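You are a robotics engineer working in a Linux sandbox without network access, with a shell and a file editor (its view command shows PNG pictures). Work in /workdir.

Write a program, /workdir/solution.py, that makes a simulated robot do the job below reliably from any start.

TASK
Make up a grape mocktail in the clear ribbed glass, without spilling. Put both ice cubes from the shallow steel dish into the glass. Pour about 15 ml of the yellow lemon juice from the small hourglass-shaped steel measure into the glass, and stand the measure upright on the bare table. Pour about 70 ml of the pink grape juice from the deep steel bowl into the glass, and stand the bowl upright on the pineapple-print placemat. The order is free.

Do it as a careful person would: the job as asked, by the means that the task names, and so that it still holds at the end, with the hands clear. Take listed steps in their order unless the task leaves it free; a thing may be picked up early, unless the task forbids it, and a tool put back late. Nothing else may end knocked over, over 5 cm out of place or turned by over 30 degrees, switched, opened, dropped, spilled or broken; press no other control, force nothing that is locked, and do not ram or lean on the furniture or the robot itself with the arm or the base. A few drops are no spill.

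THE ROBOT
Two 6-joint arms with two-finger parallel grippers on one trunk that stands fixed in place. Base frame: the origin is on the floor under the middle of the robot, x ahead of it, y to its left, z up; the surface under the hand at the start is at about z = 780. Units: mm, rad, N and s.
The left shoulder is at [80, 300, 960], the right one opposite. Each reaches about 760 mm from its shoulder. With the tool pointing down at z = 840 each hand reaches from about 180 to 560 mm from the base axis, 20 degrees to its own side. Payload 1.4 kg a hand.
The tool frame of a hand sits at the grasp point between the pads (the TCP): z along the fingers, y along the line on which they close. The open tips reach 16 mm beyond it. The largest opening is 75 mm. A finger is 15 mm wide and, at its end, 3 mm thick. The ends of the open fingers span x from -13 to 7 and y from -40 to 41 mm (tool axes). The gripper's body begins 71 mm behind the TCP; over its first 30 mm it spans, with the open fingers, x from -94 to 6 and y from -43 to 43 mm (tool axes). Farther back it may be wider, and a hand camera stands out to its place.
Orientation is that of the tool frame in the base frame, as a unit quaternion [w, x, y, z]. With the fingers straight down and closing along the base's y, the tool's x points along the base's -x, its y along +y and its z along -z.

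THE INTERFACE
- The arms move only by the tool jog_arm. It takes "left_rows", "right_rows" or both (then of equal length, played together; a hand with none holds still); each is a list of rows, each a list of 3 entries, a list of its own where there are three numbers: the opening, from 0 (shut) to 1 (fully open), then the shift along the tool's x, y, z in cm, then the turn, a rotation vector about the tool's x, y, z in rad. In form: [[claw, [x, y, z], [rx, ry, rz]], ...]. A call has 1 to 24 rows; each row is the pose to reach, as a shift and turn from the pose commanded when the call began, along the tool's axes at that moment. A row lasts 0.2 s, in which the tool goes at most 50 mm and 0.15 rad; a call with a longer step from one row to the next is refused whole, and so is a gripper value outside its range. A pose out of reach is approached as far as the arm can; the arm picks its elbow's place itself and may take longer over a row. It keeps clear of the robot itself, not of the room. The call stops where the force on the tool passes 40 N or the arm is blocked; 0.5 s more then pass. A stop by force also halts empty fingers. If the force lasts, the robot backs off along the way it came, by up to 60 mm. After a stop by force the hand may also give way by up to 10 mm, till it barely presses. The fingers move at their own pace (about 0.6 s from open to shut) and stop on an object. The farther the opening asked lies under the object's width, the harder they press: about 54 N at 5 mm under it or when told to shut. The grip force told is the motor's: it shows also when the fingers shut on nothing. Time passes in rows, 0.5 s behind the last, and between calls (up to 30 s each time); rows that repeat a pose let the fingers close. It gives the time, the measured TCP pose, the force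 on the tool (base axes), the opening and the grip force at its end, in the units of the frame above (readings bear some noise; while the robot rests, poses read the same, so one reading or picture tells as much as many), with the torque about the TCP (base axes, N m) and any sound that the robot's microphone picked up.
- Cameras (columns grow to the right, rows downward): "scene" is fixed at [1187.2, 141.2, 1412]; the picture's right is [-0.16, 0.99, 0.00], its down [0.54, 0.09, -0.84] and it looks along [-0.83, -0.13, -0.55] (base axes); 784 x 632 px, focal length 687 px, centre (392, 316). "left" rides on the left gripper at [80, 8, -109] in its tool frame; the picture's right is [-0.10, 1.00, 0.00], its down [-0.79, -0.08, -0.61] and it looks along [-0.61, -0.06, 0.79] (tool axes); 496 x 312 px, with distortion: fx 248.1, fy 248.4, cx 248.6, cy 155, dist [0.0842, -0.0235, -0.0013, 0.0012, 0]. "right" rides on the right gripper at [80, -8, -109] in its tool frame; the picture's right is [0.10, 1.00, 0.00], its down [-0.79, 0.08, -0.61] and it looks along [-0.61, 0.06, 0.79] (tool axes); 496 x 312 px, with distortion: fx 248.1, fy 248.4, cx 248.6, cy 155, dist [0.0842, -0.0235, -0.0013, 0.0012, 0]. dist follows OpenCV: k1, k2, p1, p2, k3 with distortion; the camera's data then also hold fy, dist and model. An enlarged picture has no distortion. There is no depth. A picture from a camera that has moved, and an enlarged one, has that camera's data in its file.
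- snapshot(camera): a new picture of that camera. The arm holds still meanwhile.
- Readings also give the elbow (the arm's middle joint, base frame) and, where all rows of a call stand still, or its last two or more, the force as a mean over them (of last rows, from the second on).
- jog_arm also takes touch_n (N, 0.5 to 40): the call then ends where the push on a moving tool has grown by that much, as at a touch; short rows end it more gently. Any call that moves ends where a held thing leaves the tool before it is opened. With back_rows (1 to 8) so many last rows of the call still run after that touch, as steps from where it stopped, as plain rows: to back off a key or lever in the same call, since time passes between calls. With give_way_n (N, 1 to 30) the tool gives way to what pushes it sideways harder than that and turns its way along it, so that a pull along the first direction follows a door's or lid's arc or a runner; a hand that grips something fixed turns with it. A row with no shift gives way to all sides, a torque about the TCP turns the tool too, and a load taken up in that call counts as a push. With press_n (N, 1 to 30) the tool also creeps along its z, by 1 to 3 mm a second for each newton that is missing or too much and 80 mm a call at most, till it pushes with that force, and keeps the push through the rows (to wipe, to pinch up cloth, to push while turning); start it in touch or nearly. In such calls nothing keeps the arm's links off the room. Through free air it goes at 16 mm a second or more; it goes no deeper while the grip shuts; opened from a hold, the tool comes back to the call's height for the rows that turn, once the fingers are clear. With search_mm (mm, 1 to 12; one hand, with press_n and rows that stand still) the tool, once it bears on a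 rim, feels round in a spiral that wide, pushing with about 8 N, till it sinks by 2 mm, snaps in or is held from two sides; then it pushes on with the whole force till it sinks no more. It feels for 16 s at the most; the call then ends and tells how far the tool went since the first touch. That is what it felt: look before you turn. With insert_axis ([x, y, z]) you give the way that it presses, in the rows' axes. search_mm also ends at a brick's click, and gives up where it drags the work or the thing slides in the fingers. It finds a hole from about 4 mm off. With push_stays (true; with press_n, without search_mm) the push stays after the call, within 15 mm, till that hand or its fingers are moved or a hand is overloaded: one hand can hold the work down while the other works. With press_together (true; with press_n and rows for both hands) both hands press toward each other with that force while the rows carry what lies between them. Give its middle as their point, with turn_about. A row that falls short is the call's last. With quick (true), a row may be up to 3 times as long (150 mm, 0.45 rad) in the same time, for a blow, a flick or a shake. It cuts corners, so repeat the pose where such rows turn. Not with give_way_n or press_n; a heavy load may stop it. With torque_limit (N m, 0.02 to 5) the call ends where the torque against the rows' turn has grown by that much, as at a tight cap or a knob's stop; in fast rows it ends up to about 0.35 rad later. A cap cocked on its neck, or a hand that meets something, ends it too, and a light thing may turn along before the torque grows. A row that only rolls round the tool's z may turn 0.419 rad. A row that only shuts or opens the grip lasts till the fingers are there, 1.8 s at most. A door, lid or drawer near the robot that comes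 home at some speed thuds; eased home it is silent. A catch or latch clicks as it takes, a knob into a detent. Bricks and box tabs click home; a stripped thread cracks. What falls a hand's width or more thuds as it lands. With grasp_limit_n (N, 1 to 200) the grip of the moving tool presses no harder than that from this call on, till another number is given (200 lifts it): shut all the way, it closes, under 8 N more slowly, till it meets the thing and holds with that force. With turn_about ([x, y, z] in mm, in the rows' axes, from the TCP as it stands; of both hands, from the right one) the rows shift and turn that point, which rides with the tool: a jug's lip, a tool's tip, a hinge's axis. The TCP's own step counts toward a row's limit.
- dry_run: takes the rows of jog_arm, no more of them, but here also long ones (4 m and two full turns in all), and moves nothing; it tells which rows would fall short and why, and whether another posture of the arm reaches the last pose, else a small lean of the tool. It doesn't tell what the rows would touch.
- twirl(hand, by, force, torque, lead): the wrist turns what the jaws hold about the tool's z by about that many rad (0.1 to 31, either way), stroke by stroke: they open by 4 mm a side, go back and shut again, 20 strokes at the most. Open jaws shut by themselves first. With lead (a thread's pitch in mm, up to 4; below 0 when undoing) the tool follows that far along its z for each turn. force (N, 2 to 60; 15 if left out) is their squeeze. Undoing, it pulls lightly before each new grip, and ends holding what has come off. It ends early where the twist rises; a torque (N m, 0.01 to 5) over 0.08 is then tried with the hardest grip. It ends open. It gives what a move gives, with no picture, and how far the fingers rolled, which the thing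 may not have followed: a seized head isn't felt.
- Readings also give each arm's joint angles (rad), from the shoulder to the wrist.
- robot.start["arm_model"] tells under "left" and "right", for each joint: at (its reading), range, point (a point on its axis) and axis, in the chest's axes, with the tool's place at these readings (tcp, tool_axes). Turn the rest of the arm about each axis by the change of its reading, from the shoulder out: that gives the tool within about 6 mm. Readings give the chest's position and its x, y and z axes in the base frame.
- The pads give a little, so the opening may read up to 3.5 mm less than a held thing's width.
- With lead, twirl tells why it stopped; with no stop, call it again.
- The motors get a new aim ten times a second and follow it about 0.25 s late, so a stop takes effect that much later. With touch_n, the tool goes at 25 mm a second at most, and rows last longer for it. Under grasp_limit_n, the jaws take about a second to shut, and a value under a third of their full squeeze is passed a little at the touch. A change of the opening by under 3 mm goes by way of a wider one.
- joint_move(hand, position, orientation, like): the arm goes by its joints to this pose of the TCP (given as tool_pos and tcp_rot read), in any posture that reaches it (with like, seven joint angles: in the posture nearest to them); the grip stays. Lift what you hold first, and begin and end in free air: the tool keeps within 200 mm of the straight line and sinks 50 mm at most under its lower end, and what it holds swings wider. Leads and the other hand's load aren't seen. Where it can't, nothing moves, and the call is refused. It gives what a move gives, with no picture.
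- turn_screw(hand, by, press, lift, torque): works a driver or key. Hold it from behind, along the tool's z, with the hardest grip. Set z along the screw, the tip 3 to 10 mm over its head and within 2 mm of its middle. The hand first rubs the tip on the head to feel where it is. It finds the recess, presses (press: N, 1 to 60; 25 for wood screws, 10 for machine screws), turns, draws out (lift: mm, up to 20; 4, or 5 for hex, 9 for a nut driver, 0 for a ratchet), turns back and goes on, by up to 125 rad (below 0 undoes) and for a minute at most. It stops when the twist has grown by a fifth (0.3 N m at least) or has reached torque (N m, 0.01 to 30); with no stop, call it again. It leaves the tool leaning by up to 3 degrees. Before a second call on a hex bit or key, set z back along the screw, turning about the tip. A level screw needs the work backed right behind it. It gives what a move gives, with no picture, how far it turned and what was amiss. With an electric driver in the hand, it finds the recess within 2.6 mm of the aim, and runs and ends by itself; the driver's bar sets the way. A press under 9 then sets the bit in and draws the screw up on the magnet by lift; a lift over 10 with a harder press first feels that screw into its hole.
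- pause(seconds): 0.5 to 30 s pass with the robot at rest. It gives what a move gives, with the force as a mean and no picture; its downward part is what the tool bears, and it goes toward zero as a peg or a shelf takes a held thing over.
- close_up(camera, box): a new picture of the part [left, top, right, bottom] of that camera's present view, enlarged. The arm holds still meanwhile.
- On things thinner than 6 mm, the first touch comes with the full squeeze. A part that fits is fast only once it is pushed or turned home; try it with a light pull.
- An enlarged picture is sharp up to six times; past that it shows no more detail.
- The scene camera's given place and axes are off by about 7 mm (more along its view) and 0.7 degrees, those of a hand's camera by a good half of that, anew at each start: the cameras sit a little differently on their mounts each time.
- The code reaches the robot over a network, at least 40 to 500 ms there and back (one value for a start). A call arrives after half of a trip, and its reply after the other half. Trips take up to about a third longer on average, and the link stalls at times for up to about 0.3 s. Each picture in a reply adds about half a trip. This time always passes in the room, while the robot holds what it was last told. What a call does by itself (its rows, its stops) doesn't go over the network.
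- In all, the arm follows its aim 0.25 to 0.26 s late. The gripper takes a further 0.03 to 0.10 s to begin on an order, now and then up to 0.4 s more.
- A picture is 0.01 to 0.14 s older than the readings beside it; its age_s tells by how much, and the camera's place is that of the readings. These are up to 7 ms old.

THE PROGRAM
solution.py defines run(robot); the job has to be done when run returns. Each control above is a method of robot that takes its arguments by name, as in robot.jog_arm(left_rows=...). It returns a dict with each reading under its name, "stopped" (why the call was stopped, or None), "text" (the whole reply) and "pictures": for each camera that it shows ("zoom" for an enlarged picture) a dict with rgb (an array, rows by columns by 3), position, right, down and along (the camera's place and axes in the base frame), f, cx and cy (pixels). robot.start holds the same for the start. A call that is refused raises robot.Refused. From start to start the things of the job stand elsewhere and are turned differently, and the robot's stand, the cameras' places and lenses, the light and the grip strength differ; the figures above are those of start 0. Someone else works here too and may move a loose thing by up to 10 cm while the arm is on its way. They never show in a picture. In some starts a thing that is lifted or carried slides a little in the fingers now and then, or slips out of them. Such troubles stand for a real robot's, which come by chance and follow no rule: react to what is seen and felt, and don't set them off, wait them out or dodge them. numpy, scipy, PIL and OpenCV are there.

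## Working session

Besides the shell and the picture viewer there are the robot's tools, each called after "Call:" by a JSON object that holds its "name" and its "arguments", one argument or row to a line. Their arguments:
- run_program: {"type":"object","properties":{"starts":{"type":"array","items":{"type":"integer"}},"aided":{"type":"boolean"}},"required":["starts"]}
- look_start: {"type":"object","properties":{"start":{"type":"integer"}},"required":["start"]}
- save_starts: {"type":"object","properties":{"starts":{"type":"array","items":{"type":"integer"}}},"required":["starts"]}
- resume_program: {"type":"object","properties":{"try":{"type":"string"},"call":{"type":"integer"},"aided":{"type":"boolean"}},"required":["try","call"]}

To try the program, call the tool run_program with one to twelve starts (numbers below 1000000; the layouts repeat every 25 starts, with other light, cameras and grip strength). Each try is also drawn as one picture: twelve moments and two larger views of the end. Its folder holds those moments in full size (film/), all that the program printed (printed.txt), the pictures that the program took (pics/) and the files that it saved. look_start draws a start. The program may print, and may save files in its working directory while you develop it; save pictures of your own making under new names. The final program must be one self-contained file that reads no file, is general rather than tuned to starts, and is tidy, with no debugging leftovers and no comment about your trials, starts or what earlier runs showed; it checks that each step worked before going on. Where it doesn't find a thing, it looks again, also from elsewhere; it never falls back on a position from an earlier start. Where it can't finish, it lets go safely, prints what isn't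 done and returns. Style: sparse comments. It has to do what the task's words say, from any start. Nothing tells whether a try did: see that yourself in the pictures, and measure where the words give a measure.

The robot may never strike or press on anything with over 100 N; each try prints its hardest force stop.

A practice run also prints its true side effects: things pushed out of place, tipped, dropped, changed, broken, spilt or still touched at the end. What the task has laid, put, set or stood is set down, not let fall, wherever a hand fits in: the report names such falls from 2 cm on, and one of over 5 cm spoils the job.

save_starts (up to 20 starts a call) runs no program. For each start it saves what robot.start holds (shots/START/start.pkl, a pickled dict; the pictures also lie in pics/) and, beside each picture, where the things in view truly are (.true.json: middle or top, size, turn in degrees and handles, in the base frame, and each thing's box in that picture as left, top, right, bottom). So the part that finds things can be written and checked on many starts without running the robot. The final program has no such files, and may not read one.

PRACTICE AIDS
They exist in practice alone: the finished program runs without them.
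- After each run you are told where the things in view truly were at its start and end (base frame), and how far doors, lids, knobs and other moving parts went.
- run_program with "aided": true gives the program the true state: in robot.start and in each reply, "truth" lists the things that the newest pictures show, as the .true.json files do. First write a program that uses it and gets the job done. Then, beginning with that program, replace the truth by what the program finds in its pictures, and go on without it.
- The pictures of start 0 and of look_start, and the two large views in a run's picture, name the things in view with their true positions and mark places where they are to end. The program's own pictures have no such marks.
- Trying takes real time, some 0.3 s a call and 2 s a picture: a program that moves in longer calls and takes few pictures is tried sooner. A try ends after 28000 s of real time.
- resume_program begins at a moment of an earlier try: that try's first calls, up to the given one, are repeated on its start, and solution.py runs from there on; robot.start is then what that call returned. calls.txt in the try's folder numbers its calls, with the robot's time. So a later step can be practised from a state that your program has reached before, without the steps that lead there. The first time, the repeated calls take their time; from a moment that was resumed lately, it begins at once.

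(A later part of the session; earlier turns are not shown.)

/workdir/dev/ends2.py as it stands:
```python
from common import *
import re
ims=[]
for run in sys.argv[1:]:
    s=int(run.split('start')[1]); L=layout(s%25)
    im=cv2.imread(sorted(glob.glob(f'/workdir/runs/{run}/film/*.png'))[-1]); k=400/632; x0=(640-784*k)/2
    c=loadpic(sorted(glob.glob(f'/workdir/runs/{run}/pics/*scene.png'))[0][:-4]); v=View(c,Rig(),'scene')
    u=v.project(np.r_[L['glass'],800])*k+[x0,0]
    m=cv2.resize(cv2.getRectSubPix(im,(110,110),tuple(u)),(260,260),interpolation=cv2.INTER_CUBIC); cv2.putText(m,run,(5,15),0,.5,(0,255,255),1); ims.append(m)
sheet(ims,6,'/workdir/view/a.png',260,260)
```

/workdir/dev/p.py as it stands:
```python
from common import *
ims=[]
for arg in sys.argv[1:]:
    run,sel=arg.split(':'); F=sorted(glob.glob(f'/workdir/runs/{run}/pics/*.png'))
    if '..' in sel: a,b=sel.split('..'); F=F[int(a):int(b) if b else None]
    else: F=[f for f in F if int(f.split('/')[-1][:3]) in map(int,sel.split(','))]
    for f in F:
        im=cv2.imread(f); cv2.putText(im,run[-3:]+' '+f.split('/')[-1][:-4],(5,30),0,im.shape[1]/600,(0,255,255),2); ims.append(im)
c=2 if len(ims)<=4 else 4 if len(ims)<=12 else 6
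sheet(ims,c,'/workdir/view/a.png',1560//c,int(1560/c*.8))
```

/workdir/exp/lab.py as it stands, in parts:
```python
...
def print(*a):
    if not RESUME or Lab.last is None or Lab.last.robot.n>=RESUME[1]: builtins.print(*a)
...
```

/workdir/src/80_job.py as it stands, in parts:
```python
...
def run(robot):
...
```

Call:
{"name": "run_program", "arguments": {
  "starts": [186,179,173,162,164,165,167,170,171,174,175,188]
}}

```text
start 186: the program ran to its end; ended at 399 s after 254 calls; force stops 0; side effects: none; picture: runs/052_start186/film.png
truly, at the start (base frame, mm): ice cube middle [339.0, 197.0, 792.0], turned -104.0 degrees; ribbed glass middle [401.0, -112.0, 838.0], turned -57.0 degrees; ice cube middle [408.0, 145.0, 792.0], turned -3.0 degrees; spirit measure middle [419.0, -298.0, 824.0], turned 6.0 degrees; dark wooden table top [670.0, 0.0, 780.0], turned -90.0 degrees; steel bowl middle [765.0, 78.0, 812.0], turned -87.0 degrees; pineapple print placemat middle [648.0, 0.0, 781.0], its own corners [[468.0, 260.0, 781.0], [468.0, -260.0, 781.0], [828.0, -260.0, 781.0], [828.0, 260.0, 781.0]], 100% lying open; ice dish middle [370.0, 170.0, 798.0], turned -90.0 degrees; black grape middle [524.0, 340.0, 791.0], turned -83.0 degrees; black grape middle [515.0, 364.0, 790.0], turned -174.0 degrees; black grape middle [510.0, 391.0, 791.0], turned 67.0 degrees; black grape middle [556.0, 336.0, 791.0], turned 39.0 degrees; black grape middle [528.0, 407.0, 790.0], turned 144.0 degrees; black grape middle [557.0, 369.0, 791.0], turned 119.0 degrees; grape dish middle [560.0, 375.0, 798.0], turned -90.0 degrees; black grape middle [555.0, 395.0, 790.0], turned -19.0 degrees
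truly, at the end (base frame, mm): ice cube middle [396.0, -116.0, 815.0], turned -143.0 degrees; ribbed glass middle [401.0, -112.0, 838.0], turned -57.0 degrees; ice cube middle [406.0, -106.0, 835.0], turned 73.0 degrees; spirit measure middle [390.0, -312.0, 824.0], turned -3.0 degrees; dark wooden table top [670.0, 0.0, 780.0], turned -90.0 degrees; steel bowl middle [737.0, 80.0, 812.0], turned -75.0 degrees; pineapple print placemat middle [648.0, 0.0, 781.0], its own corners [[468.0, 260.0, 781.0], [468.0, -260.0, 781.0], [828.0, -260.0, 781.0], [828.0, 260.0, 781.0]], 100% lying open; kitchen scale tare button middle [494.0, 565.0, 799.0], slid to -0.0 (shut 0.0, open 2.0); lemon half middle [525.0, -545.0, 813.0], turned -90.0 degrees; black grape middle [510.0, 391.0, 791.0], turned 67.0 degrees; black grape middle [528.0, 407.0, 790.0], turned 144.0 degrees; sugar spoon middle [558.0, 488.0, 784.0], turned 2.0 degrees; black grape middle [515.0, 364.0, 790.0], turned -174.0 degrees; black grape middle [550.0, 422.0, 790.0], turned 12.0 degrees; black grape middle [524.0, 340.0, 791.0], turned -83.0 degrees; black grape middle [555.0, 395.0, 790.0], turned -19.0 degrees
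truly, parts that move: kitchen scale tare button slides from 0 (shut) to 2 (open) mm: -0 at the start, -0 to -0 on the way, -0 at the end; blender speed dial turns from 0 (shut) to 120 (open) degrees: 0 at the start, 0 to 0 on the way, 0 at the end; blender paddle turns from 0 (shut) to 180 (open) degrees: -0 at the start, -0 to -0 on the way, -0 at the end

start 179: the program ran to its end; ended at 448 s after 273 calls; force stops 0; side effects: none; picture: runs/052_start179/film.png
truly, at the start (base frame, mm): ice cube middle [389.0, 247.0, 792.0], turned -104.0 degrees; ribbed glass middle [428.0, 83.0, 838.0], turned -66.0 degrees; ice cube middle [458.0, 195.0, 792.0], turned -3.0 degrees; spirit measure middle [303.0, -164.0, 824.0], turned -66.0 degrees; dark wooden table top [720.0, 50.0, 780.0], turned -90.0 degrees; steel bowl middle [635.0, 159.0, 812.0], turned -39.0 degrees; pineapple print placemat middle [698.0, 50.0, 781.0], its own corners [[518.0, 310.0, 781.0], [518.0, -210.0, 781.0], [878.0, -210.0, 781.0], [878.0, 310.0, 781.0]], 100% lying open; ice dish middle [420.0, 220.0, 798.0], turned -90.0 degrees; black grape middle [574.0, 390.0, 791.0], turned -83.0 degrees; black grape middle [565.0, 414.0, 790.0], turned -174.0 degrees; black grape middle [560.0, 441.0, 791.0], turned 67.0 degrees; black grape middle [606.0, 386.0, 791.0], turned 39.0 degrees; black grape middle [578.0, 457.0, 790.0], turned 144.0 degrees; black grape middle [607.0, 419.0, 791.0], turned 119.0 degrees; grape dish middle [610.0, 425.0, 798.0], turned -90.0 degrees; black grape middle [605.0, 445.0, 790.0], turned -19.0 degrees
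truly, at the end (base frame, mm): ribbed glass middle [428.0, 83.0, 838.0], turned -66.0 degrees; spirit measure middle [344.0, -137.0, 824.0], turned -60.0 degrees; dark wooden table top [720.0, 50.0, 780.0], turned -90.0 degrees; steel bowl middle [635.0, 158.0, 812.0], turned -37.0 degrees; pineapple print placemat middle [698.0, 50.0, 781.0], its own corners [[518.0, 310.0, 781.0], [518.0, -210.0, 781.0], [878.0, -210.0, 781.0], [878.0, 310.0, 781.0]], 100% lying open; lemon half middle [575.0, -495.0, 813.0], turned -90.0 degrees; black grape middle [560.0, 441.0, 791.0], turned 67.0 degrees; black grape middle [565.0, 414.0, 790.0], turned -174.0 degrees; black grape middle [578.0, 457.0, 790.0], turned 144.0 degrees; black grape middle [574.0, 390.0, 791.0], turned -83.0 degrees; black grape middle [600.0, 472.0, 790.0], turned 12.0 degrees; sugar spoon middle [608.0, 538.0, 784.0], turned 2.0 degrees; lemon half middle [610.0, -565.0, 811.0], turned 10.0 degrees; black grape middle [605.0, 445.0, 790.0], turned -19.0 degrees; mint sprig middle [564.0, -656.0, 799.0], turned -105.0 degrees; ice dish middle [420.0, 220.0, 798.0], turned -90.0 degrees

start 173: the program ran to its end; ended at 457 s after 280 calls; force stops 0; side effects: none; picture: runs/052_start173/film.png
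truly, at the start (base frame, mm): ice cube middle [439.0, 297.0, 792.0], turned -104.0 degrees; ribbed glass middle [414.0, 59.0, 838.0], turned 170.0 degrees; ice cube middle [508.0, 245.0, 792.0], turned -3.0 degrees; spirit measure middle [490.0, -173.0, 824.0], turned 54.0 degrees; dark wooden table top [770.0, 100.0, 780.0], turned -90.0 degrees; steel bowl middle [647.0, 47.0, 812.0], turned 46.0 degrees; pineapple print placemat middle [748.0, 100.0, 781.0], its own corners [[568.0, 360.0, 781.0], [568.0, -160.0, 781.0], [928.0, -160.0, 781.0], [928.0, 360.0, 781.0]], 100% lying open; lemon half middle [625.0, -445.0, 813.0], turned -90.0 degrees; left table drawer middle [507.0, 410.0, 679.0], slid to 0.0 (shut 0.0, open 320.0); black grape middle [610.0, 491.0, 791.0], turned 67.0 degrees; lemon half middle [660.0, -515.0, 811.0], turned 10.0 degrees; black grape middle [615.0, 464.0, 790.0], turned -174.0 degrees; black grape middle [628.0, 507.0, 790.0], turned 144.0 degrees; lemon half middle [715.0, -450.0, 814.0], turned -40.0 degrees; ice dish middle [470.0, 270.0, 798.0], turned -90.0 degrees; sugar spoon middle [658.0, 588.0, 784.0], turned 2.0 degrees
truly, at the end (base frame, mm): ice cube middle [408.0, 63.0, 818.0], turned 64.0 degrees; ribbed glass middle [414.0, 59.0, 838.0], turned 170.0 degrees; ice cube middle [423.0, 62.0, 836.0], turned -160.0 degrees; spirit measure middle [491.0, -188.0, 824.0], turned 48.0 degrees; dark wooden table top [770.0, 100.0, 780.0], turned -90.0 degrees; steel bowl middle [662.0, 47.0, 812.0], turned 46.0 degrees; pineapple print placemat middle [748.0, 100.0, 781.0], its own corners [[568.0, 360.0, 781.0], [568.0, -160.0, 781.0], [928.0, -160.0, 781.0], [928.0, 360.0, 781.0]], 100% lying open; ice dish middle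 [470.0, 270.0, 798.0], turned -90.0 degrees; lemon half middle [625.0, -445.0, 813.0], turned -90.0 degrees; black grape middle [610.0, 491.0, 791.0], turned 67.0 degrees; black grape middle [615.0, 464.0, 790.0], turned -174.0 degrees; black grape middle [624.0, 440.0, 791.0], turned -83.0 degrees; mint sprig middle [614.0, -606.0, 799.0], turned -105.0 degrees; black grape middle [628.0, 507.0, 790.0], turned 144.0 degrees; lemon half middle [660.0, -515.0, 811.0], turned 10.0 degrees; black grape middle [650.0, 522.0, 790.0], turned 12.0 degrees
truly, parts that move: left table drawer slides from 0 (shut) to 320 (open) mm: 0 at the start, 0 to 0 on the way, 0 at the end

start 162: the program ran to its end; ended at 524 s after 279 calls; force stops 0; side effects: none; picture: runs/052_start162/film.png
truly, at the start (base frame, mm): ice cube middle [389.0, 147.0, 792.0], turned -104.0 degrees; ribbed glass middle [400.0, -41.0, 838.0], turned 125.0 degrees; ice cube middle [458.0, 95.0, 792.0], turned -3.0 degrees; spirit measure middle [479.0, -172.0, 824.0], turned -126.0 degrees; dark wooden table top [720.0, -50.0, 780.0], turned -90.0 degrees; steel bowl middle [684.0, -154.0, 812.0], turned 110.0 degrees; pineapple print placemat middle [698.0, -50.0, 781.0], its own corners [[518.0, 210.0, 781.0], [518.0, -310.0, 781.0], [878.0, -310.0, 781.0], [878.0, 210.0, 781.0]], 100% lying open; black grape middle [560.0, 341.0, 791.0], turned 67.0 degrees; black grape middle [565.0, 314.0, 790.0], turned -174.0 degrees; black grape middle [574.0, 290.0, 791.0], turned -83.0 degrees; ice dish middle [420.0, 120.0, 798.0], turned -90.0 degrees; black grape middle [578.0, 357.0, 790.0], turned 144.0 degrees; black grape middle [606.0, 286.0, 791.0], turned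 39.0 degrees; black grape middle [607.0, 319.0, 791.0], turned 119.0 degrees; black grape middle [605.0, 345.0, 790.0], turned -19.0 degrees; grape dish middle [610.0, 325.0, 798.0], turned -90.0 degrees
truly, at the end (base frame, mm): ribbed glass middle [400.0, -41.0, 838.0], turned 125.0 degrees; spirit measure middle [465.0, -171.0, 824.0], turned -124.0 degrees; dark wooden table top [720.0, -50.0, 780.0], turned -90.0 degrees; steel bowl middle [687.0, -153.0, 812.0], turned 94.0 degrees; pineapple print placemat middle [698.0, -50.0, 781.0], its own corners [[518.0, 210.0, 781.0], [518.0, -310.0, 781.0], [878.0, -310.0, 781.0], [878.0, 210.0, 781.0]], 100% lying open; kitchen scale tare button middle [544.0, 515.0, 799.0], slid to -0.0 (shut 0.0, open 2.0); lemon half middle [575.0, -595.0, 813.0], turned -90.0 degrees; black grape middle [560.0, 341.0, 791.0], turned 67.0 degrees; sugar spoon middle [608.0, 438.0, 784.0], turned 2.0 degrees; black grape middle [578.0, 357.0, 790.0], turned 144.0 degrees; black grape middle [565.0, 314.0, 790.0], turned -174.0 degrees; black grape middle [600.0, 372.0, 790.0], turned 12.0 degrees; black grape middle [605.0, 345.0, 790.0], turned -19.0 degrees; kitchen scale middle [630.0, 570.0, 789.0], turned -90.0 degrees; black grape middle [574.0, 290.0, 791.0], turned -83.0 degrees; grape dish middle [610.0, 325.0, 798.0], turned -90.0 degrees
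truly, parts that move: kitchen scale tare button slides from 0 (shut) to 2 (open) mm: -0 at the start, -0 to -0 on the way, -0 at the end

start 164: the program ran to its end; ended at 547 s after 275 calls; force stops 0; side effects: none; picture: runs/052_start164/film.png
truly, at the start (base frame, mm): ice cube middle [389.0, 47.0, 792.0], turned -104.0 degrees; ribbed glass middle [366.0, -195.0, 838.0], turned 168.0 degrees; ice cube middle [458.0, -5.0, 792.0], turned -3.0 degrees; spirit measure middle [424.0, -412.0, 824.0], turned -36.0 degrees; dark wooden table top [720.0, -150.0, 780.0], turned -90.0 degrees; steel bowl middle [694.0, -16.0, 812.0], turned 108.0 degrees; pineapple print placemat middle [698.0, -150.0, 781.0], its own corners [[518.0, 110.0, 781.0], [518.0, -410.0, 781.0], [878.0, -410.0, 781.0], [878.0, 110.0, 781.0]], 100% lying open; black grape middle [560.0, 241.0, 791.0], turned 67.0 degrees; black grape middle [578.0, 257.0, 790.0], turned 144.0 degrees; black grape middle [565.0, 214.0, 790.0], turned -174.0 degrees; sugar spoon middle [608.0, 338.0, 784.0], turned 2.0 degrees; black grape middle [600.0, 272.0, 790.0], turned 12.0 degrees; black grape middle [574.0, 190.0, 791.0], turned -83.0 degrees; black grape middle [605.0, 245.0, 790.0], turned -19.0 degrees; grape dish middle [610.0, 225.0, 798.0], turned -90.0 degrees; black grape middle [607.0, 219.0, 791.0], turned 119.0 degrees
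truly, at the end (base frame, mm): ice cube middle [361.0, -199.0, 821.0], turned -49.0 degrees; ribbed glass middle [366.0, -195.0, 838.0], turned 168.0 degrees; ice cube middle [371.0, -188.0, 837.0], turned -128.0 degrees; spirit measure middle [424.0, -415.0, 824.0], turned -41.0 degrees; dark wooden table top [720.0, -150.0, 780.0], turned -90.0 degrees; steel bowl middle [695.0, -17.0, 812.0], turned 109.0 degrees; pineapple print placemat middle [698.0, -150.0, 781.0], its own corners [[518.0, 110.0, 781.0], [518.0, -410.0, 781.0], [878.0, -410.0, 781.0], [878.0, 110.0, 781.0]], 100% lying open; kitchen scale middle [630.0, 470.0, 789.0], turned -90.0 degrees; lemon half middle [575.0, -695.0, 813.0], turned -90.0 degrees; sugar spoon middle [608.0, 338.0, 784.0], turned 2.0 degrees; black grape middle [560.0, 241.0, 791.0], turned 67.0 degrees; black grape middle [578.0, 257.0, 790.0], turned 144.0 degrees; black grape middle [600.0, 272.0, 790.0], turned 12.0 degrees; black grape middle [565.0, 214.0, 790.0], turned -174.0 degrees; black grape middle [605.0, 245.0, 790.0], turned -19.0 degrees; black grape middle [632.0, 267.0, 791.0], turned -5.0 degrees
truly, parts that move: kitchen scale tare button slides from 0 (shut) to 2 (open) mm: -0 at the start, -0 to -0 on the way, -0 at the end

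start 165: the program ran to its end; ended at 411 s after 274 calls; force stops 0; side effects: none; picture: runs/052_start165/film.png
truly, at the start (base frame, mm): ice cube middle [389.0, 247.0, 792.0], turned -104.0 degrees; ribbed glass middle [410.0, 61.0, 838.0], turned -2.0 degrees; ice cube middle [458.0, 195.0, 792.0], turned -3.0 degrees; spirit measure middle [328.0, -111.0, 824.0], turned 32.0 degrees; dark wooden table top [720.0, 50.0, 780.0], turned -90.0 degrees; steel bowl middle [622.0, -80.0, 812.0], turned 149.0 degrees; pineapple print placemat middle [698.0, 50.0, 781.0], its own corners [[518.0, 310.0, 781.0], [518.0, -210.0, 781.0], [878.0, -210.0, 781.0], [878.0, 310.0, 781.0]], 100% lying open; ice dish middle [420.0, 220.0, 798.0], turned -90.0 degrees; black grape middle [574.0, 390.0, 791.0], turned -83.0 degrees; black grape middle [565.0, 414.0, 790.0], turned -174.0 degrees; black grape middle [560.0, 441.0, 791.0], turned 67.0 degrees; black grape middle [606.0, 386.0, 791.0], turned 39.0 degrees; black grape middle [578.0, 457.0, 790.0], turned 144.0 degrees; black grape middle [607.0, 419.0, 791.0], turned 119.0 degrees; grape dish middle [610.0, 425.0, 798.0], turned -90.0 degrees; black grape middle [605.0, 445.0, 790.0], turned -19.0 degrees
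truly, at the end (base frame, mm): ribbed glass middle [410.0, 61.0, 838.0], turned -2.0 degrees; ice cube middle [413.0, 55.0, 835.0], turned 6.0 degrees; spirit measure middle [344.0, -83.0, 824.0], turned 38.0 degrees; dark wooden table top [720.0, 50.0, 780.0], turned -90.0 degrees; steel bowl middle [624.0, -78.0, 812.0], turned 148.0 degrees; pineapple print placemat middle [698.0, 50.0, 781.0], its own corners [[518.0, 310.0, 781.0], [518.0, -210.0, 781.0], [878.0, -210.0, 781.0], [878.0, 310.0, 781.0]], 100% lying open; lemon half middle [575.0, -495.0, 813.0], turned -90.0 degrees; black grape middle [560.0, 441.0, 791.0], turned 67.0 degrees; kitchen scale tare button middle [544.0, 615.0, 799.0], slid to -0.0 (shut 0.0, open 2.0); black grape middle [565.0, 414.0, 790.0], turned -174.0 degrees; black grape middle [578.0, 457.0, 790.0], turned 144.0 degrees; black grape middle [574.0, 390.0, 791.0], turned -83.0 degrees; lemon half middle [610.0, -565.0, 811.0], turned 10.0 degrees; black grape middle [600.0, 472.0, 790.0], turned 12.0 degrees; sugar spoon middle [608.0, 538.0, 784.0], turned 2.0 degrees; mint sprig middle [564.0, -656.0, 799.0], turned -105.0 degrees
truly, parts that move: kitchen scale tare button slides from 0 (shut) to 2 (open) mm: -0 at the start, -0 to -0 on the way, -0 at the end

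start 167: the program ran to its end; ended at 423 s after 280 calls; force stops 0; side effects: none; picture: runs/052_start167/film.png
truly, at the start (base frame, mm): ice cube middle [339.0, 97.0, 792.0], turned -104.0 degrees; ribbed glass middle [404.0, -105.0, 838.0], turned 12.0 degrees; ice cube middle [408.0, 45.0, 792.0], turned -3.0 degrees; spirit measure middle [307.0, -169.0, 824.0], turned -159.0 degrees; dark wooden table top [670.0, -100.0, 780.0], turned -90.0 degrees; steel bowl middle [719.0, -81.0, 812.0], turned 89.0 degrees; pineapple print placemat middle [648.0, -100.0, 781.0], its own corners [[468.0, 160.0, 781.0], [468.0, -360.0, 781.0], [828.0, -360.0, 781.0], [828.0, 160.0, 781.0]], 100% lying open; black grape middle [510.0, 291.0, 791.0], turned 67.0 degrees; black grape middle [515.0, 264.0, 790.0], turned -174.0 degrees; black grape middle [528.0, 307.0, 790.0], turned 144.0 degrees; black grape middle [524.0, 240.0, 791.0], turned -83.0 degrees; black grape middle [550.0, 322.0, 790.0], turned 12.0 degrees; black grape middle [555.0, 295.0, 790.0], turned -19.0 degrees; black grape middle [557.0, 269.0, 791.0], turned 119.0 degrees; grape dish middle [560.0, 275.0, 798.0], turned -90.0 degrees; black grape middle [556.0, 236.0, 791.0], turned 39.0 degrees
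truly, at the end (base frame, mm): ribbed glass middle [404.0, -105.0, 838.0], turned 12.0 degrees; spirit measure middle [306.0, -167.0, 824.0], turned -153.0 degrees; dark wooden table top [670.0, -100.0, 780.0], turned -90.0 degrees; steel bowl middle [720.0, -81.0, 812.0], turned 93.0 degrees; pineapple print placemat middle [648.0, -100.0, 781.0], its own corners [[468.0, 160.0, 781.0], [468.0, -360.0, 781.0], [828.0, -360.0, 781.0], [828.0, 160.0, 781.0]], 100% lying open; lemon half middle [525.0, -645.0, 813.0], turned -90.0 degrees; kitchen scale middle [580.0, 520.0, 789.0], turned -90.0 degrees; black grape middle [550.0, 322.0, 790.0], turned 12.0 degrees; black grape middle [555.0, 295.0, 790.0], turned -19.0 degrees; black grape middle [582.0, 317.0, 791.0], turned -5.0 degrees; lemon half middle [560.0, -715.0, 811.0], turned 10.0 degrees; grape dish middle [560.0, 275.0, 798.0], turned -90.0 degrees; lemon half middle [615.0, -650.0, 814.0], turned -40.0 degrees; black grape middle [557.0, 269.0, 791.0], turned 119.0 degrees; black grape middle [580.0, 281.0, 791.0], turned -44.0 degrees; black grape middle [601.0, 298.0, 790.0], turned -170.0 degrees
truly, parts that move: kitchen scale tare button slides from 0 (shut) to 2 (open) mm: -0 at the start, -0 to -0 on the way, -0 at the end; blender speed dial turns from 0 (shut) to 120 (open) degrees: 0 at the start, 0 to 0 on the way, 0 at the end

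start 170: the program ran to its end; ended at 425 s after 267 calls; force stops 0; side effects: none; picture: runs/052_start170/film.png
truly, at the start (base frame, mm): ice cube middle [389.0, 147.0, 792.0], turned -104.0 degrees; ribbed glass middle [360.0, -141.0, 838.0], turned 117.0 degrees; ice cube middle [458.0, 95.0, 792.0], turned -3.0 degrees; spirit measure middle [453.0, -385.0, 824.0], turned 44.0 degrees; dark wooden table top [720.0, -50.0, 780.0], turned -90.0 degrees; steel bowl middle [710.0, -87.0, 812.0], turned -30.0 degrees; pineapple print placemat middle [698.0, -50.0, 781.0], its own corners [[518.0, 210.0, 781.0], [518.0, -310.0, 781.0], [878.0, -310.0, 781.0], [878.0, 210.0, 781.0]], 100% lying open; black grape middle [560.0, 341.0, 791.0], turned 67.0 degrees; black grape middle [565.0, 314.0, 790.0], turned -174.0 degrees; black grape middle [574.0, 290.0, 791.0], turned -83.0 degrees; ice dish middle [420.0, 120.0, 798.0], turned -90.0 degrees; black grape middle [578.0, 357.0, 790.0], turned 144.0 degrees; black grape middle [606.0, 286.0, 791.0], turned 39.0 degrees; black grape middle [607.0, 319.0, 791.0], turned 119.0 degrees; black grape middle [605.0, 345.0, 790.0], turned -19.0 degrees; grape dish middle [610.0, 325.0, 798.0], turned -90.0 degrees
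truly, at the end (base frame, mm): ribbed glass middle [360.0, -141.0, 838.0], turned 117.0 degrees; spirit measure middle [439.0, -385.0, 824.0], turned 46.0 degrees; steel bowl middle [711.0, -88.0, 812.0], turned -21.0 degrees; pineapple print placemat middle [698.0, -50.0, 781.0], its own corners [[518.0, 210.0, 781.0], [518.0, -310.0, 781.0], [878.0, -310.0, 781.0], [878.0, 210.0, 781.0]], 100% lying open; lemon half middle [575.0, -595.0, 813.0], turned -90.0 degrees; lemon half middle [610.0, -665.0, 811.0], turned 10.0 degrees; lemon half middle [665.0, -600.0, 814.0], turned -40.0 degrees; mint sprig middle [564.0, -756.0, 799.0], turned -105.0 degrees; wooden board middle [630.0, -680.0, 788.0], turned -90.0 degrees; ice dish middle [420.0, 120.0, 798.0], turned -90.0 degrees
truly, parts that move: kitchen scale tare button slides from 0 (shut) to 2 (open) mm: -0 at the start, -0 to -0 on the way, -0 at the end

start 171: the program ran to its end; ended at 596 s after 341 calls; force stops 0; side effects: none; picture: runs/052_start171/film.png
truly, at the start (base frame, mm): ice cube middle [389.0, 47.0, 792.0], turned -104.0 degrees; ribbed glass middle [336.0, -155.0, 838.0], turned 84.0 degrees; ice cube middle [458.0, -5.0, 792.0], turned -3.0 degrees; spirit measure middle [442.0, -242.0, 824.0], turned 33.0 degrees; dark wooden table top [720.0, -150.0, 780.0], turned -90.0 degrees; steel bowl middle [674.0, -209.0, 812.0], turned -52.0 degrees; pineapple print placemat middle [698.0, -150.0, 781.0], its own corners [[518.0, 110.0, 781.0], [518.0, -410.0, 781.0], [878.0, -410.0, 781.0], [878.0, 110.0, 781.0]], 100% lying open; black grape middle [560.0, 241.0, 791.0], turned 67.0 degrees; black grape middle [578.0, 257.0, 790.0], turned 144.0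 degrees; black grape middle [565.0, 214.0, 790.0], turned -174.0 degrees; sugar spoon middle [608.0, 338.0, 784.0], turned 2.0 degrees; black grape middle [600.0, 272.0, 790.0], turned 12.0 degrees; black grape middle [574.0, 190.0, 791.0], turned -83.0 degrees; black grape middle [605.0, 245.0, 790.0], turned -19.0 degrees; grape dish middle [610.0, 225.0, 798.0], turned -90.0 degrees; black grape middle [607.0, 219.0, 791.0], turned 119.0 degrees
truly, at the end (base frame, mm): ice cube middle [339.0, -150.0, 818.0], turned -130.0 degrees; ribbed glass middle [336.0, -155.0, 838.0], turned 84.0 degrees; ice cube middle [332.0, -163.0, 836.0], turned -23.0 degrees; spirit measure middle [442.0, -241.0, 824.0], turned 41.0 degrees; dark wooden table top [720.0, -150.0, 780.0], turned -90.0 degrees; steel bowl middle [676.0, -209.0, 812.0], turned -51.0 degrees; pineapple print placemat middle [698.0, -150.0, 781.0], its own corners [[518.0, 110.0, 781.0], [518.0, -410.0, 781.0], [878.0, -410.0, 781.0], [878.0, 110.0, 781.0]], 100% lying open; lemon half middle [575.0, -695.0, 813.0], turned -90.0 degrees; sugar spoon middle [608.0, 338.0, 784.0], turned 2.0 degrees; black grape middle [560.0, 241.0, 791.0], turned 67.0 degrees; black grape middle [578.0, 257.0, 790.0], turned 144.0 degrees; black grape middle [600.0, 272.0, 790.0], turned 12.0 degrees; black grape middle [565.0, 214.0, 790.0], turned -174.0 degrees; black grape middle [605.0, 245.0, 790.0], turned -19.0 degrees; black grape middle [632.0, 267.0, 791.0], turned -5.0 degrees; lemon half middle [610.0, -765.0, 811.0], turned 10.0 degrees
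truly, parts that move: kitchen scale tare button slides from 0 (shut) to 2 (open) mm: -0 at the start, -0 to -0 on the way, -0 at the end; left table drawer slides from 0 (shut) to 320 (open) mm: 0 at the start, 0 to 0 on the way, 0 at the end

start 174: the program ran to its end; ended at 394 s after 265 calls; force stops 0; side effects: none; picture: runs/052_start174/film.png
truly, at the start (base frame, mm): ice cube middle [389.0, 147.0, 792.0], turned -104.0 degrees; ribbed glass middle [388.0, -106.0, 838.0], turned -98.0 degrees; ice cube middle [458.0, 95.0, 792.0], turned -3.0 degrees; spirit measure middle [397.0, -240.0, 824.0], turned -28.0 degrees; dark wooden table top [720.0, -50.0, 780.0], turned -90.0 degrees; steel bowl middle [692.0, 84.0, 812.0], turned 11.0 degrees; pineapple print placemat middle [698.0, -50.0, 781.0], its own corners [[518.0, 210.0, 781.0], [518.0, -310.0, 781.0], [878.0, -310.0, 781.0], [878.0, 210.0, 781.0]], 100% lying open; black grape middle [560.0, 341.0, 791.0], turned 67.0 degrees; black grape middle [565.0, 314.0, 790.0], turned -174.0 degrees; black grape middle [574.0, 290.0, 791.0], turned -83.0 degrees; ice dish middle [420.0, 120.0, 798.0], turned -90.0 degrees; black grape middle [578.0, 357.0, 790.0], turned 144.0 degrees; black grape middle [606.0, 286.0, 791.0], turned 39.0 degrees; black grape middle [607.0, 319.0, 791.0], turned 119.0 degrees; black grape middle [605.0, 345.0, 790.0], turned -19.0 degrees; grape dish middle [610.0, 325.0, 798.0], turned -90.0 degrees
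truly, at the end (base frame, mm): ribbed glass middle [388.0, -106.0, 838.0], turned -98.0 degrees; spirit measure middle [397.0, -239.0, 824.0], turned -37.0 degrees; dark wooden table top [720.0, -50.0, 780.0], turned -90.0 degrees; steel bowl middle [692.0, 85.0, 812.0], turned 17.0 degrees; pineapple print placemat middle [698.0, -50.0, 781.0], its own corners [[518.0, 210.0, 781.0], [518.0, -310.0, 781.0], [878.0, -310.0, 781.0], [878.0, 210.0, 781.0]], 100% lying open; kitchen scale tare button middle [544.0, 515.0, 799.0], slid to -0.0 (shut 0.0, open 2.0); lemon half middle [575.0, -595.0, 813.0], turned -90.0 degrees; black grape middle [560.0, 341.0, 791.0], turned 67.0 degrees; sugar spoon middle [608.0, 438.0, 784.0], turned 2.0 degrees; black grape middle [578.0, 357.0, 790.0], turned 144.0 degrees; black grape middle [565.0, 314.0, 790.0], turned -174.0 degrees; black grape middle [600.0, 372.0, 790.0], turned 12.0 degrees; black grape middle [605.0, 345.0, 790.0], turned -19.0 degrees; black grape middle [574.0, 290.0, 791.0], turned -83.0 degrees; kitchen scale middle [630.0, 570.0, 789.0], turned -90.0 degrees; grape dish middle [610.0, 325.0, 798.0], turned -90.0 degrees
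truly, parts that move: kitchen scale tare button slides from 0 (shut) to 2 (open) mm: -0 at the start, -0 to -0 on the way, -0 at the end

start 175: the program ran to its end; ended at 380 s after 255 calls; force stops 0; side effects: none; picture: runs/052_start175/film.png
truly, at the start (base frame, mm): ice cube middle [339.0, 197.0, 792.0], turned -104.0 degrees; ribbed glass middle [426.0, -60.0, 838.0], turned -100.0 degrees; ice cube middle [408.0, 145.0, 792.0], turned -3.0 degrees; spirit measure middle [368.0, -212.0, 824.0], turned -96.0 degrees; dark wooden table top [670.0, 0.0, 780.0], turned -90.0 degrees; steel bowl middle [728.0, -50.0, 812.0], turned 82.0 degrees; pineapple print placemat middle [648.0, 0.0, 781.0], its own corners [[468.0, 260.0, 781.0], [468.0, -260.0, 781.0], [828.0, -260.0, 781.0], [828.0, 260.0, 781.0]], 100% lying open; ice dish middle [370.0, 170.0, 798.0], turned -90.0 degrees; black grape middle [524.0, 340.0, 791.0], turned -83.0 degrees; black grape middle [515.0, 364.0, 790.0], turned -174.0 degrees; black grape middle [510.0, 391.0, 791.0], turned 67.0 degrees; black grape middle [556.0, 336.0, 791.0], turned 39.0 degrees; black grape middle [528.0, 407.0, 790.0], turned 144.0 degrees; black grape middle [557.0, 369.0, 791.0], turned 119.0 degrees; grape dish middle [560.0, 375.0, 798.0], turned -90.0 degrees; black grape middle [555.0, 395.0, 790.0], turned -19.0 degrees
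truly, at the end (base frame, mm): ice cube middle [430.0, -65.0, 820.0], turned -152.0 degrees; ribbed glass middle [426.0, -60.0, 838.0], turned -100.0 degrees; ice cube middle [428.0, -52.0, 837.0], turned -12.0 degrees; spirit measure middle [366.0, -212.0, 824.0], turned -96.0 degrees; dark wooden table top [670.0, 0.0, 780.0], turned -90.0 degrees; steel bowl middle [727.0, -52.0, 812.0], turned 78.0 degrees; pineapple print placemat middle [648.0, 0.0, 781.0], its own corners [[468.0, 260.0, 781.0], [468.0, -260.0, 781.0], [828.0, -260.0, 781.0], [828.0, 260.0, 781.0]], 100% lying open; lemon half middle [525.0, -545.0, 813.0], turned -90.0 degrees; black grape middle [510.0, 391.0, 791.0], turned 67.0 degrees; black grape middle [528.0, 407.0, 790.0], turned 144.0 degrees; black grape middle [515.0, 364.0, 790.0], turned -174.0 degrees; black grape middle [550.0, 422.0, 790.0], turned 12.0 degrees; black grape middle [555.0, 395.0, 790.0], turned -19.0 degrees; black grape middle [524.0, 340.0, 791.0], turned -83.0 degrees; lemon half middle [560.0, -615.0, 811.0], turned 10.0 degrees; grape dish middle [560.0, 375.0, 798.0], turned -90.0 degrees
truly, parts that move: kitchen scale tare button slides from 0 (shut) to 2 (open) mm: -0 at the start, -0 to -0 on the way, -0 at the end

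start 188: the program ran to its end; ended at 470 s after 281 calls; force stops 0; side effects: none; picture: runs/052_start188/film.png
truly, at the start (base frame, mm): ice cube middle [661.0, 253.0, 792.0], turned -149.0 degrees; ribbed glass middle [514.0, 117.0, 838.0], turned 79.0 degrees; ice cube middle [674.0, 168.0, 792.0], turned -48.0 degrees; spirit measure middle [443.0, -35.0, 824.0], turned 109.0 degrees; dark wooden table top [757.0, -120.0, 780.0], turned -135.0 degrees; steel bowl middle [631.0, -123.0, 812.0], turned 56.0 degrees; pineapple print placemat middle [741.0, -105.0, 781.0], its own corners [[798.0, 206.0, 781.0], [430.0, -161.0, 781.0], [684.0, -416.0, 781.0], [1052.0, -48.0, 781.0]], 100% lying open; lemon half middle [269.0, -403.0, 813.0], turned -135.0 degrees; lemon half middle [329.0, -470.0, 814.0], turned -85.0 degrees; lemon half middle [244.0, -477.0, 811.0], turned -35.0 degrees; right table drawer middle [351.0, -153.0, 679.0], slid to 0.0 (shut 0.0, open 320.0); wooden board middle [247.0, -502.0, 788.0], turned -135.0 degrees; wooden muddler middle [583.0, -481.0, 796.0], turned -131.0 degrees; ice dish middle [665.0, 212.0, 798.0], turned -135.0 degrees; left table drawer middle [790.0, 285.0, 679.0], slid to 0.0 (shut 0.0, open 320.0)
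truly, at the end (base frame, mm): ribbed glass middle [514.0, 117.0, 838.0], turned 79.0 degrees; spirit measure middle [441.0, -38.0, 824.0], turned 106.0 degrees; dark wooden table top [757.0, -120.0, 780.0], turned -135.0 degrees; steel bowl middle [632.0, -123.0, 812.0], turned 58.0 degrees; pineapple print placemat middle [741.0, -105.0, 781.0], its own corners [[798.0, 206.0, 781.0], [430.0, -161.0, 781.0], [684.0, -416.0, 781.0], [1052.0, -48.0, 781.0]], 100% lying open; lemon half middle [329.0, -470.0, 814.0], turned -85.0 degrees; lid middle [311.0, -693.0, 990.0], turned -135.0 degrees; lemon half middle [244.0, -477.0, 811.0], turned -35.0 degrees; lemon half middle [269.0, -403.0, 813.0], turned -135.0 degrees; wooden board middle [247.0, -502.0, 788.0], turned -135.0 degrees; soda water bottle middle [311.0, -693.0, 886.0], turned -135.0 degrees; mint sprig middle [250.0, -591.0, 799.0], turned -100.0 degrees; lemon reamer middle [435.0, -605.0, 817.0], turned -135.0 degrees; mint sprig middle [190.0, -560.0, 799.0], turned -125.0 degrees; mint sprig middle [147.0, -510.0, 799.0], turned -150.0 degrees; lid middle [403.0, -799.0, 1008.0], turned -135.0 degrees
truly, parts that move: right table drawer slides from 0 (shut) to 320 (open) mm: 0 at the start, 0 to 0 on the way, 0 at the end; left table drawer slides from 0 (shut) to 320 (open) mm: 0 at the start, 0 to 0 on the way, 0 at the end
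```

```bash
cd /workdir; cp solution.py dev/solution_052.py; cp -r src src_052; cd dev; R=$(ls ../runs | grep ^052_); for r in $R; do echo "$r: $(cat ../runs/$r/printed.txt | head -5) stops: $(grep joint_move ../runs/$r/calls.txt | cut -d' ' -f1 | tr '\n' ' ')"; done; python amounts2.py $R; python glass2.py $R; python cubes2.py $R; cp ../view/a.png ../view/c.png; python ends2.py $R
```

```text
052_start162:  stops: 
052_start164:  stops: 
052_start165:  stops: 
052_start167:  stops: 
052_start170:  stops: 
052_start171:  stops: 83 
052_start173:  stops: 
052_start174:  stops: 
052_start175:  stops: 
052_start179:  stops: 
052_start186:  stops: 
052_start188:  stops: 
052_start162 measure [('197', 6.25), ('211', 8.5), ('214', 11.5), ('235', 24.5)] = 14.6 ml | bowl 58.0 = 73.1 ml
052_start164 measure [('206', 8.5), ('219', 8.5), ('224', 11.5), ('240', 27.0)] = 16.3 ml | bowl 59.5 = 81.7 ml
052_start165 measure [('185', 8.25), ('200', 8.75), ('204', 6.0), ('224', 26.75)] = 16.1 ml | bowl 58.0 = 73.1 ml
052_start167 measure [('200', 8.75), ('213', 8.75), ('240', 26.5)] = 16.0 ml | bowl 57.8 = 71.6 ml
052_start170 measure [('191', 8.0), ('204', 8.75), ('208', 9.25), ('224', 26.75)] = 16.1 ml | bowl 57.2 = 68.5 ml
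052_start171 measure [('219', 8.75), ('232', 8.5), ('237', 6.25), ('257', 26.5)] = 16.0 ml | bowl 58.6 = 76.8 ml
052_start173 measure [('195', 8.5), ('209', 8.75), ('214', 5.25), ('234', 26.0)] = 15.6 ml | bowl 58.2 = 74.6 ml
052_start174 measure [('183', 8.75), ('196', 8.5), ('200', 14.0), ('219', 27.0)] = 16.3 ml | bowl 59.0 = 78.9 ml
052_start175 measure [('185', 8.75), ('199', 8.5), ('204', 11.75), ('221', 26.0)] = 15.6 ml | bowl 58.5 = 76.1 ml
052_start179 measure [('202', 8.75), ('218', 8.5), ('222', 12.0), ('239', 26.25)] = 15.8 ml | bowl 58.9 = 78.2 ml
052_start186 measure [('185', 11.75), ('196', 9.0), ('200', 5.25), ('220', 26.5)] = 16.0 ml | bowl 57.8 = 71.6 ml
052_start188 measure [('201', 8.75), ('214', 8.75), ('239', 25.25)] = 15.1 ml | bowl 57.0 = 67.0 ml
052_start162 tan 1.12 height 51.2 
052_start164 tan 1.02 height 58.1 
052_start165 tan 1.07 height 53.6 
052_start167 tan 0.99 height 39.7 
052_start170 tan 1.29 height 53.6 
052_start171 tan 0.89 height 51.7 
052_start173 tan 1.22 height 52.6 
052_start174 tan 1.42 height 52.3 
052_start175 tan 0.80 height 50.7 
052_start179 tan 0.93 height 51.2 
052_start186 tan 1.05 height 52.1 
052_start188 tan 1.11 height 52.1 
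```

View /workdir/view/c.png

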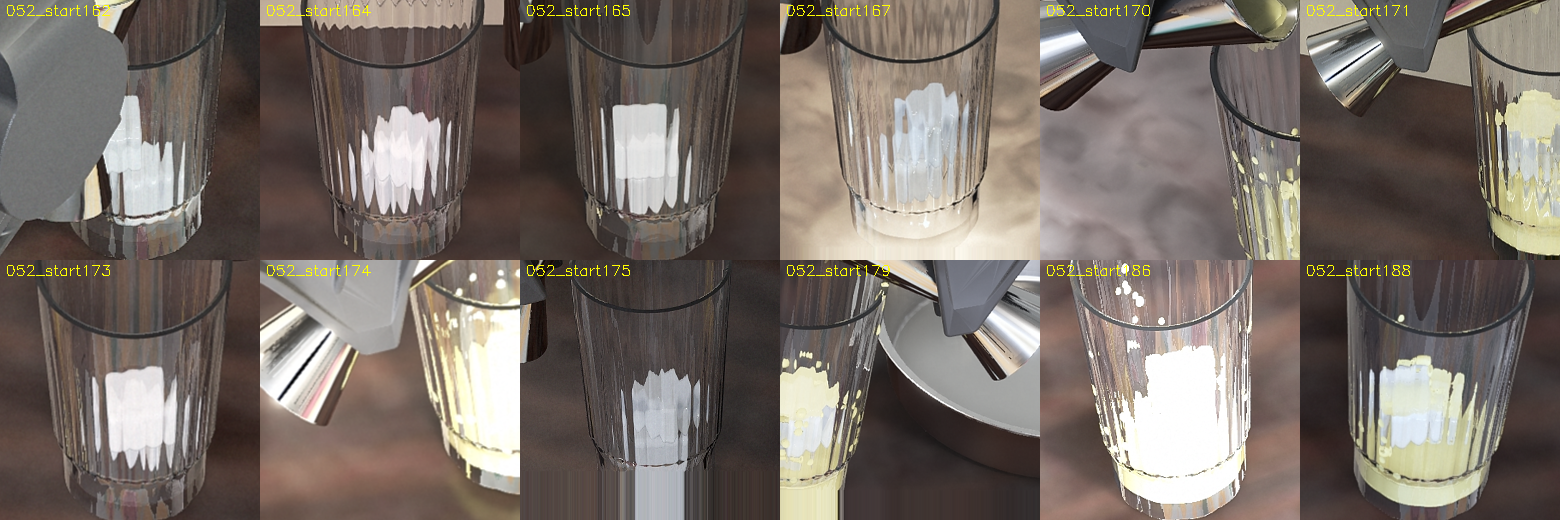

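View /workdir/view/b.png

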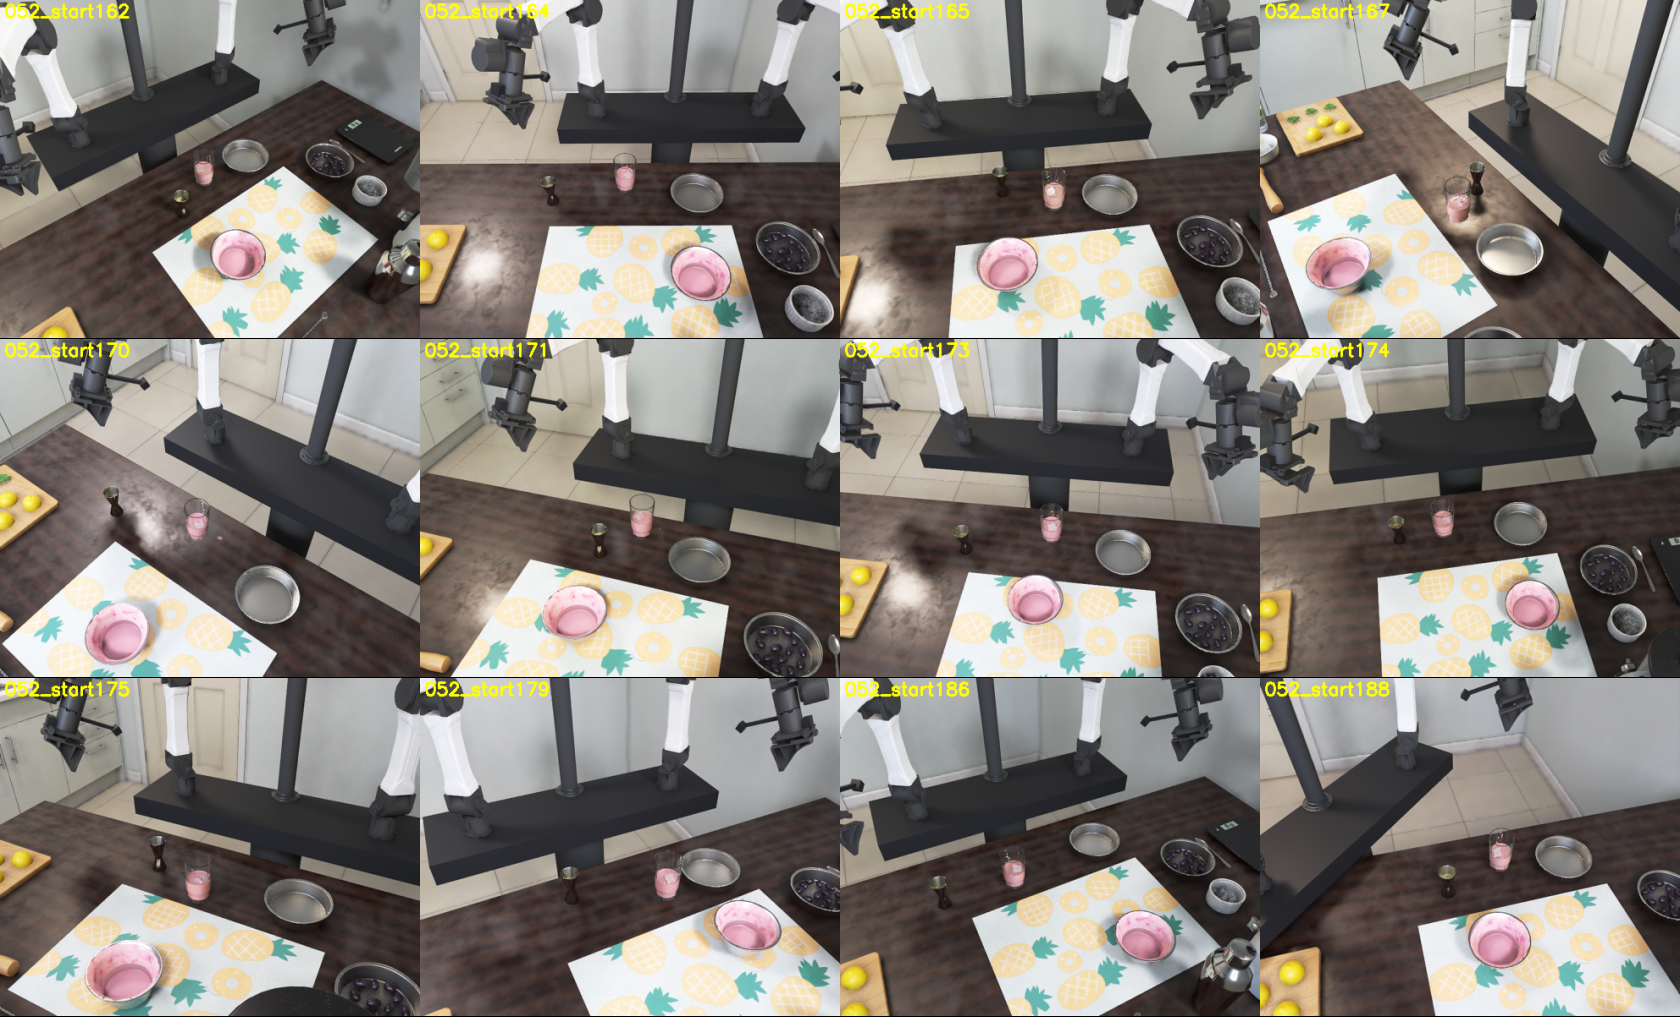

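View /workdir/view/a.png

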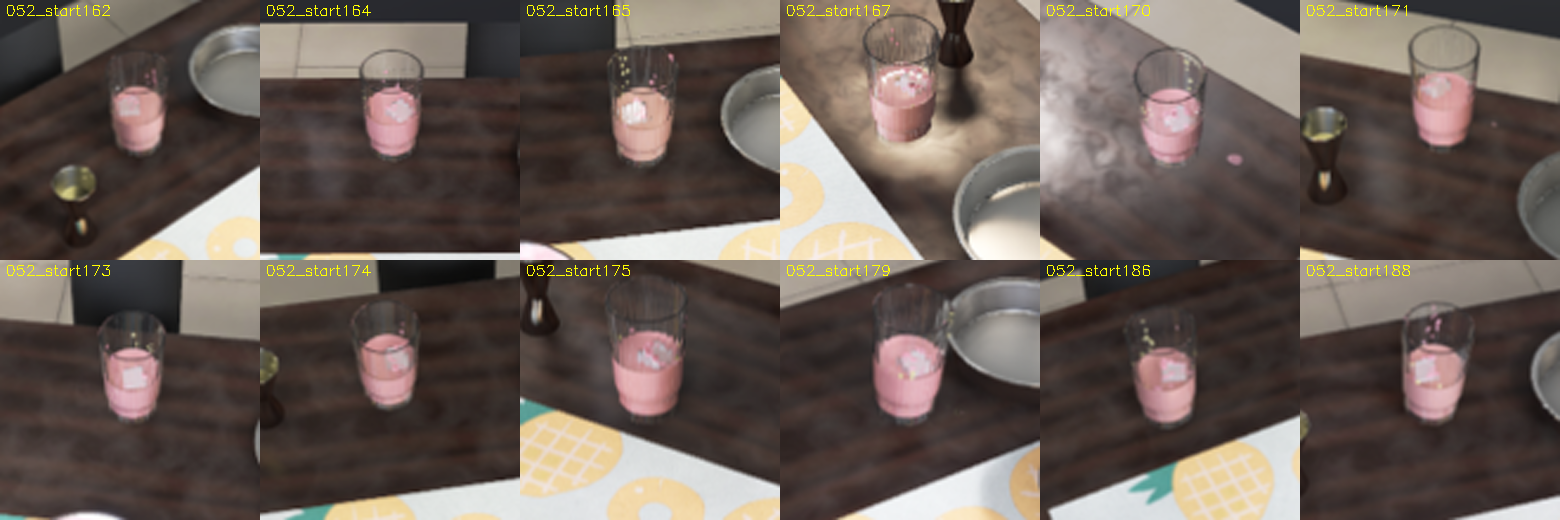

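```bash
cd /workdir/dev; cat glass2.py; python glass2.py 052_start164 052_start167 052_start165 052_start173 052_start174 052_start179; cp ../view/a.png ../view/c.png; python - <<'E'
import glob,subprocess
F=sorted(glob.glob('/workdir/runs/052_start171/pics/*.png'))
n=[int(f.split('/')[-1][:3]) for f in F]
sel=[x for x in n if 98<=x<=126]+[x for x in n if x>=262]
print(sel)
subprocess.run(['python','p.py','052_start171:'+','.join(map(str,sel[:54]))])
E
cut -c1-150 ../runs/052_start171/calls.txt | sed -n '74,90p' | tr '\n' '|'
```

```text
"""level of the drink in the glass from the last film frame; RUN or RUN:x:y"""
from common import *
ims=[]
for arg in sys.argv[1:]:
    run,*xy=arg.split(':'); s=int(run.split('start')[1]); xy=[float(a) for a in xy] or layout(s%25)['glass']; tilt=''
    if glob.glob(f'/workdir/runs/{run}/tape.pkl'):
        T=tape(run); xy=true_of(T,[n for n in range(len(T))[::-1] if isinstance(T[n][2],dict)],'glass')['centre'][:2]
        tilt=max(t['tilt'] for e in T if isinstance(e[2],dict) for t in e[2].get('truth') or [] if 'bowl' in t['name'])
    im=cv2.imread(sorted(glob.glob(f'/workdir/runs/{run}/film/*.png'))[-1]); k=400/632; x0=(640-784*k)/2
    c=loadpic(sorted(glob.glob(f'/workdir/runs/{run}/pics/*scene.png'))[0][:-4])
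    c=dict(c,rgb=im[...,::-1],f=c['f']*k,cx=c['cx']*k+x0,cy=c['cy']*k); v=View(c,Rig(),'scene'); at=np.r_[xy,815]
    S=4; side=side_view(v,at,60,S,730,930); eye=origin(v.pose()); D=norm((eye-at)[:2]); t=(eye[2]-815)/D; z=930-np.arange(len(side))/S
    P=(side[...,0]-side[...,1])*(side[...,2]>.75*side[...,1]); sc=cv2.boxFilter(P,-1,(50*S,int((48+45*t)*S))); mid,cx=np.unravel_index(sc[250:500].argmax(),sc[250:500].shape); mid+=250
    R=side[:,cx-36:cx+36,0].mean(1); G=np.gradient(cv2.GaussianBlur(R[:,None],(0,0),3)[:,0]); half=(48+52*t)/2
    w=abs(z-z[mid]-half)<13; top=z[w][G[w].argmax()]; w=abs(z-z[mid]+half)<13; bot=z[w][G[w].argmin()]
    h=(eye[2]+(top-eye[2])*(D+29)/D)-(eye[2]+(bot-eye[2])*(D-23)/D)
    print(run,'tan %.2f height %.1f'%(t,h),tilt,flush=True)
    o=bgr(side); [cv2.line(o,(0,int((930-a)*S)),(cx-40,int((930-a)*S)),(0,255,0),2) for a in (top,bot)]; cv2.putText(o,run[4:]+' %.1f'%h,(5,45),0,1.6,(0,255,255),3); ims.append(o)
sheet(ims,12,'/workdir/view/a.png',130,221)
052_start164 tan 1.02 height 58.1 
052_start167 tan 0.99 height 39.7 
052_start165 tan 1.07 height 53.6 
052_start173 tan 1.22 height 52.6 
052_start174 tan 1.42 height 52.3 
052_start179 tan 0.93 height 51.2 
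[107, 108, 112, 115, 116, 117, 123, 124, 269, 270, 271, 272, 277, 278, 279, 280, 281, 284, 285, 289, 293, 294, 297, 298, 302, 303, 305, 306, 317, 318, 323, 324, 325, 326, 327, 330, 331, 334, 340, 341, 342, 343, 346, 347, 348, 354, 355, 361, 362, 364, 367, 368, 378, 379, 381, 382]
74 166.4 s close_up|75 168.1 s jog_arm|76 170.1 s jog_arm|77 171.1 s jog_arm|78 172.2 s jog_arm|79 173.4 s jog_arm|80 174.4 s jog_arm|81 176.7 s jog_arm|82 179.3 s jog_arm|83 180.3 s joint_move|84 181.6 s jog_arm|85 183.1 s jog_arm|86 185.4 s jog_arm|87 185.8 s close_up|88 186.4 s close_up|89 190.9 s jog_arm|90 194.5 s jog_arm|
```

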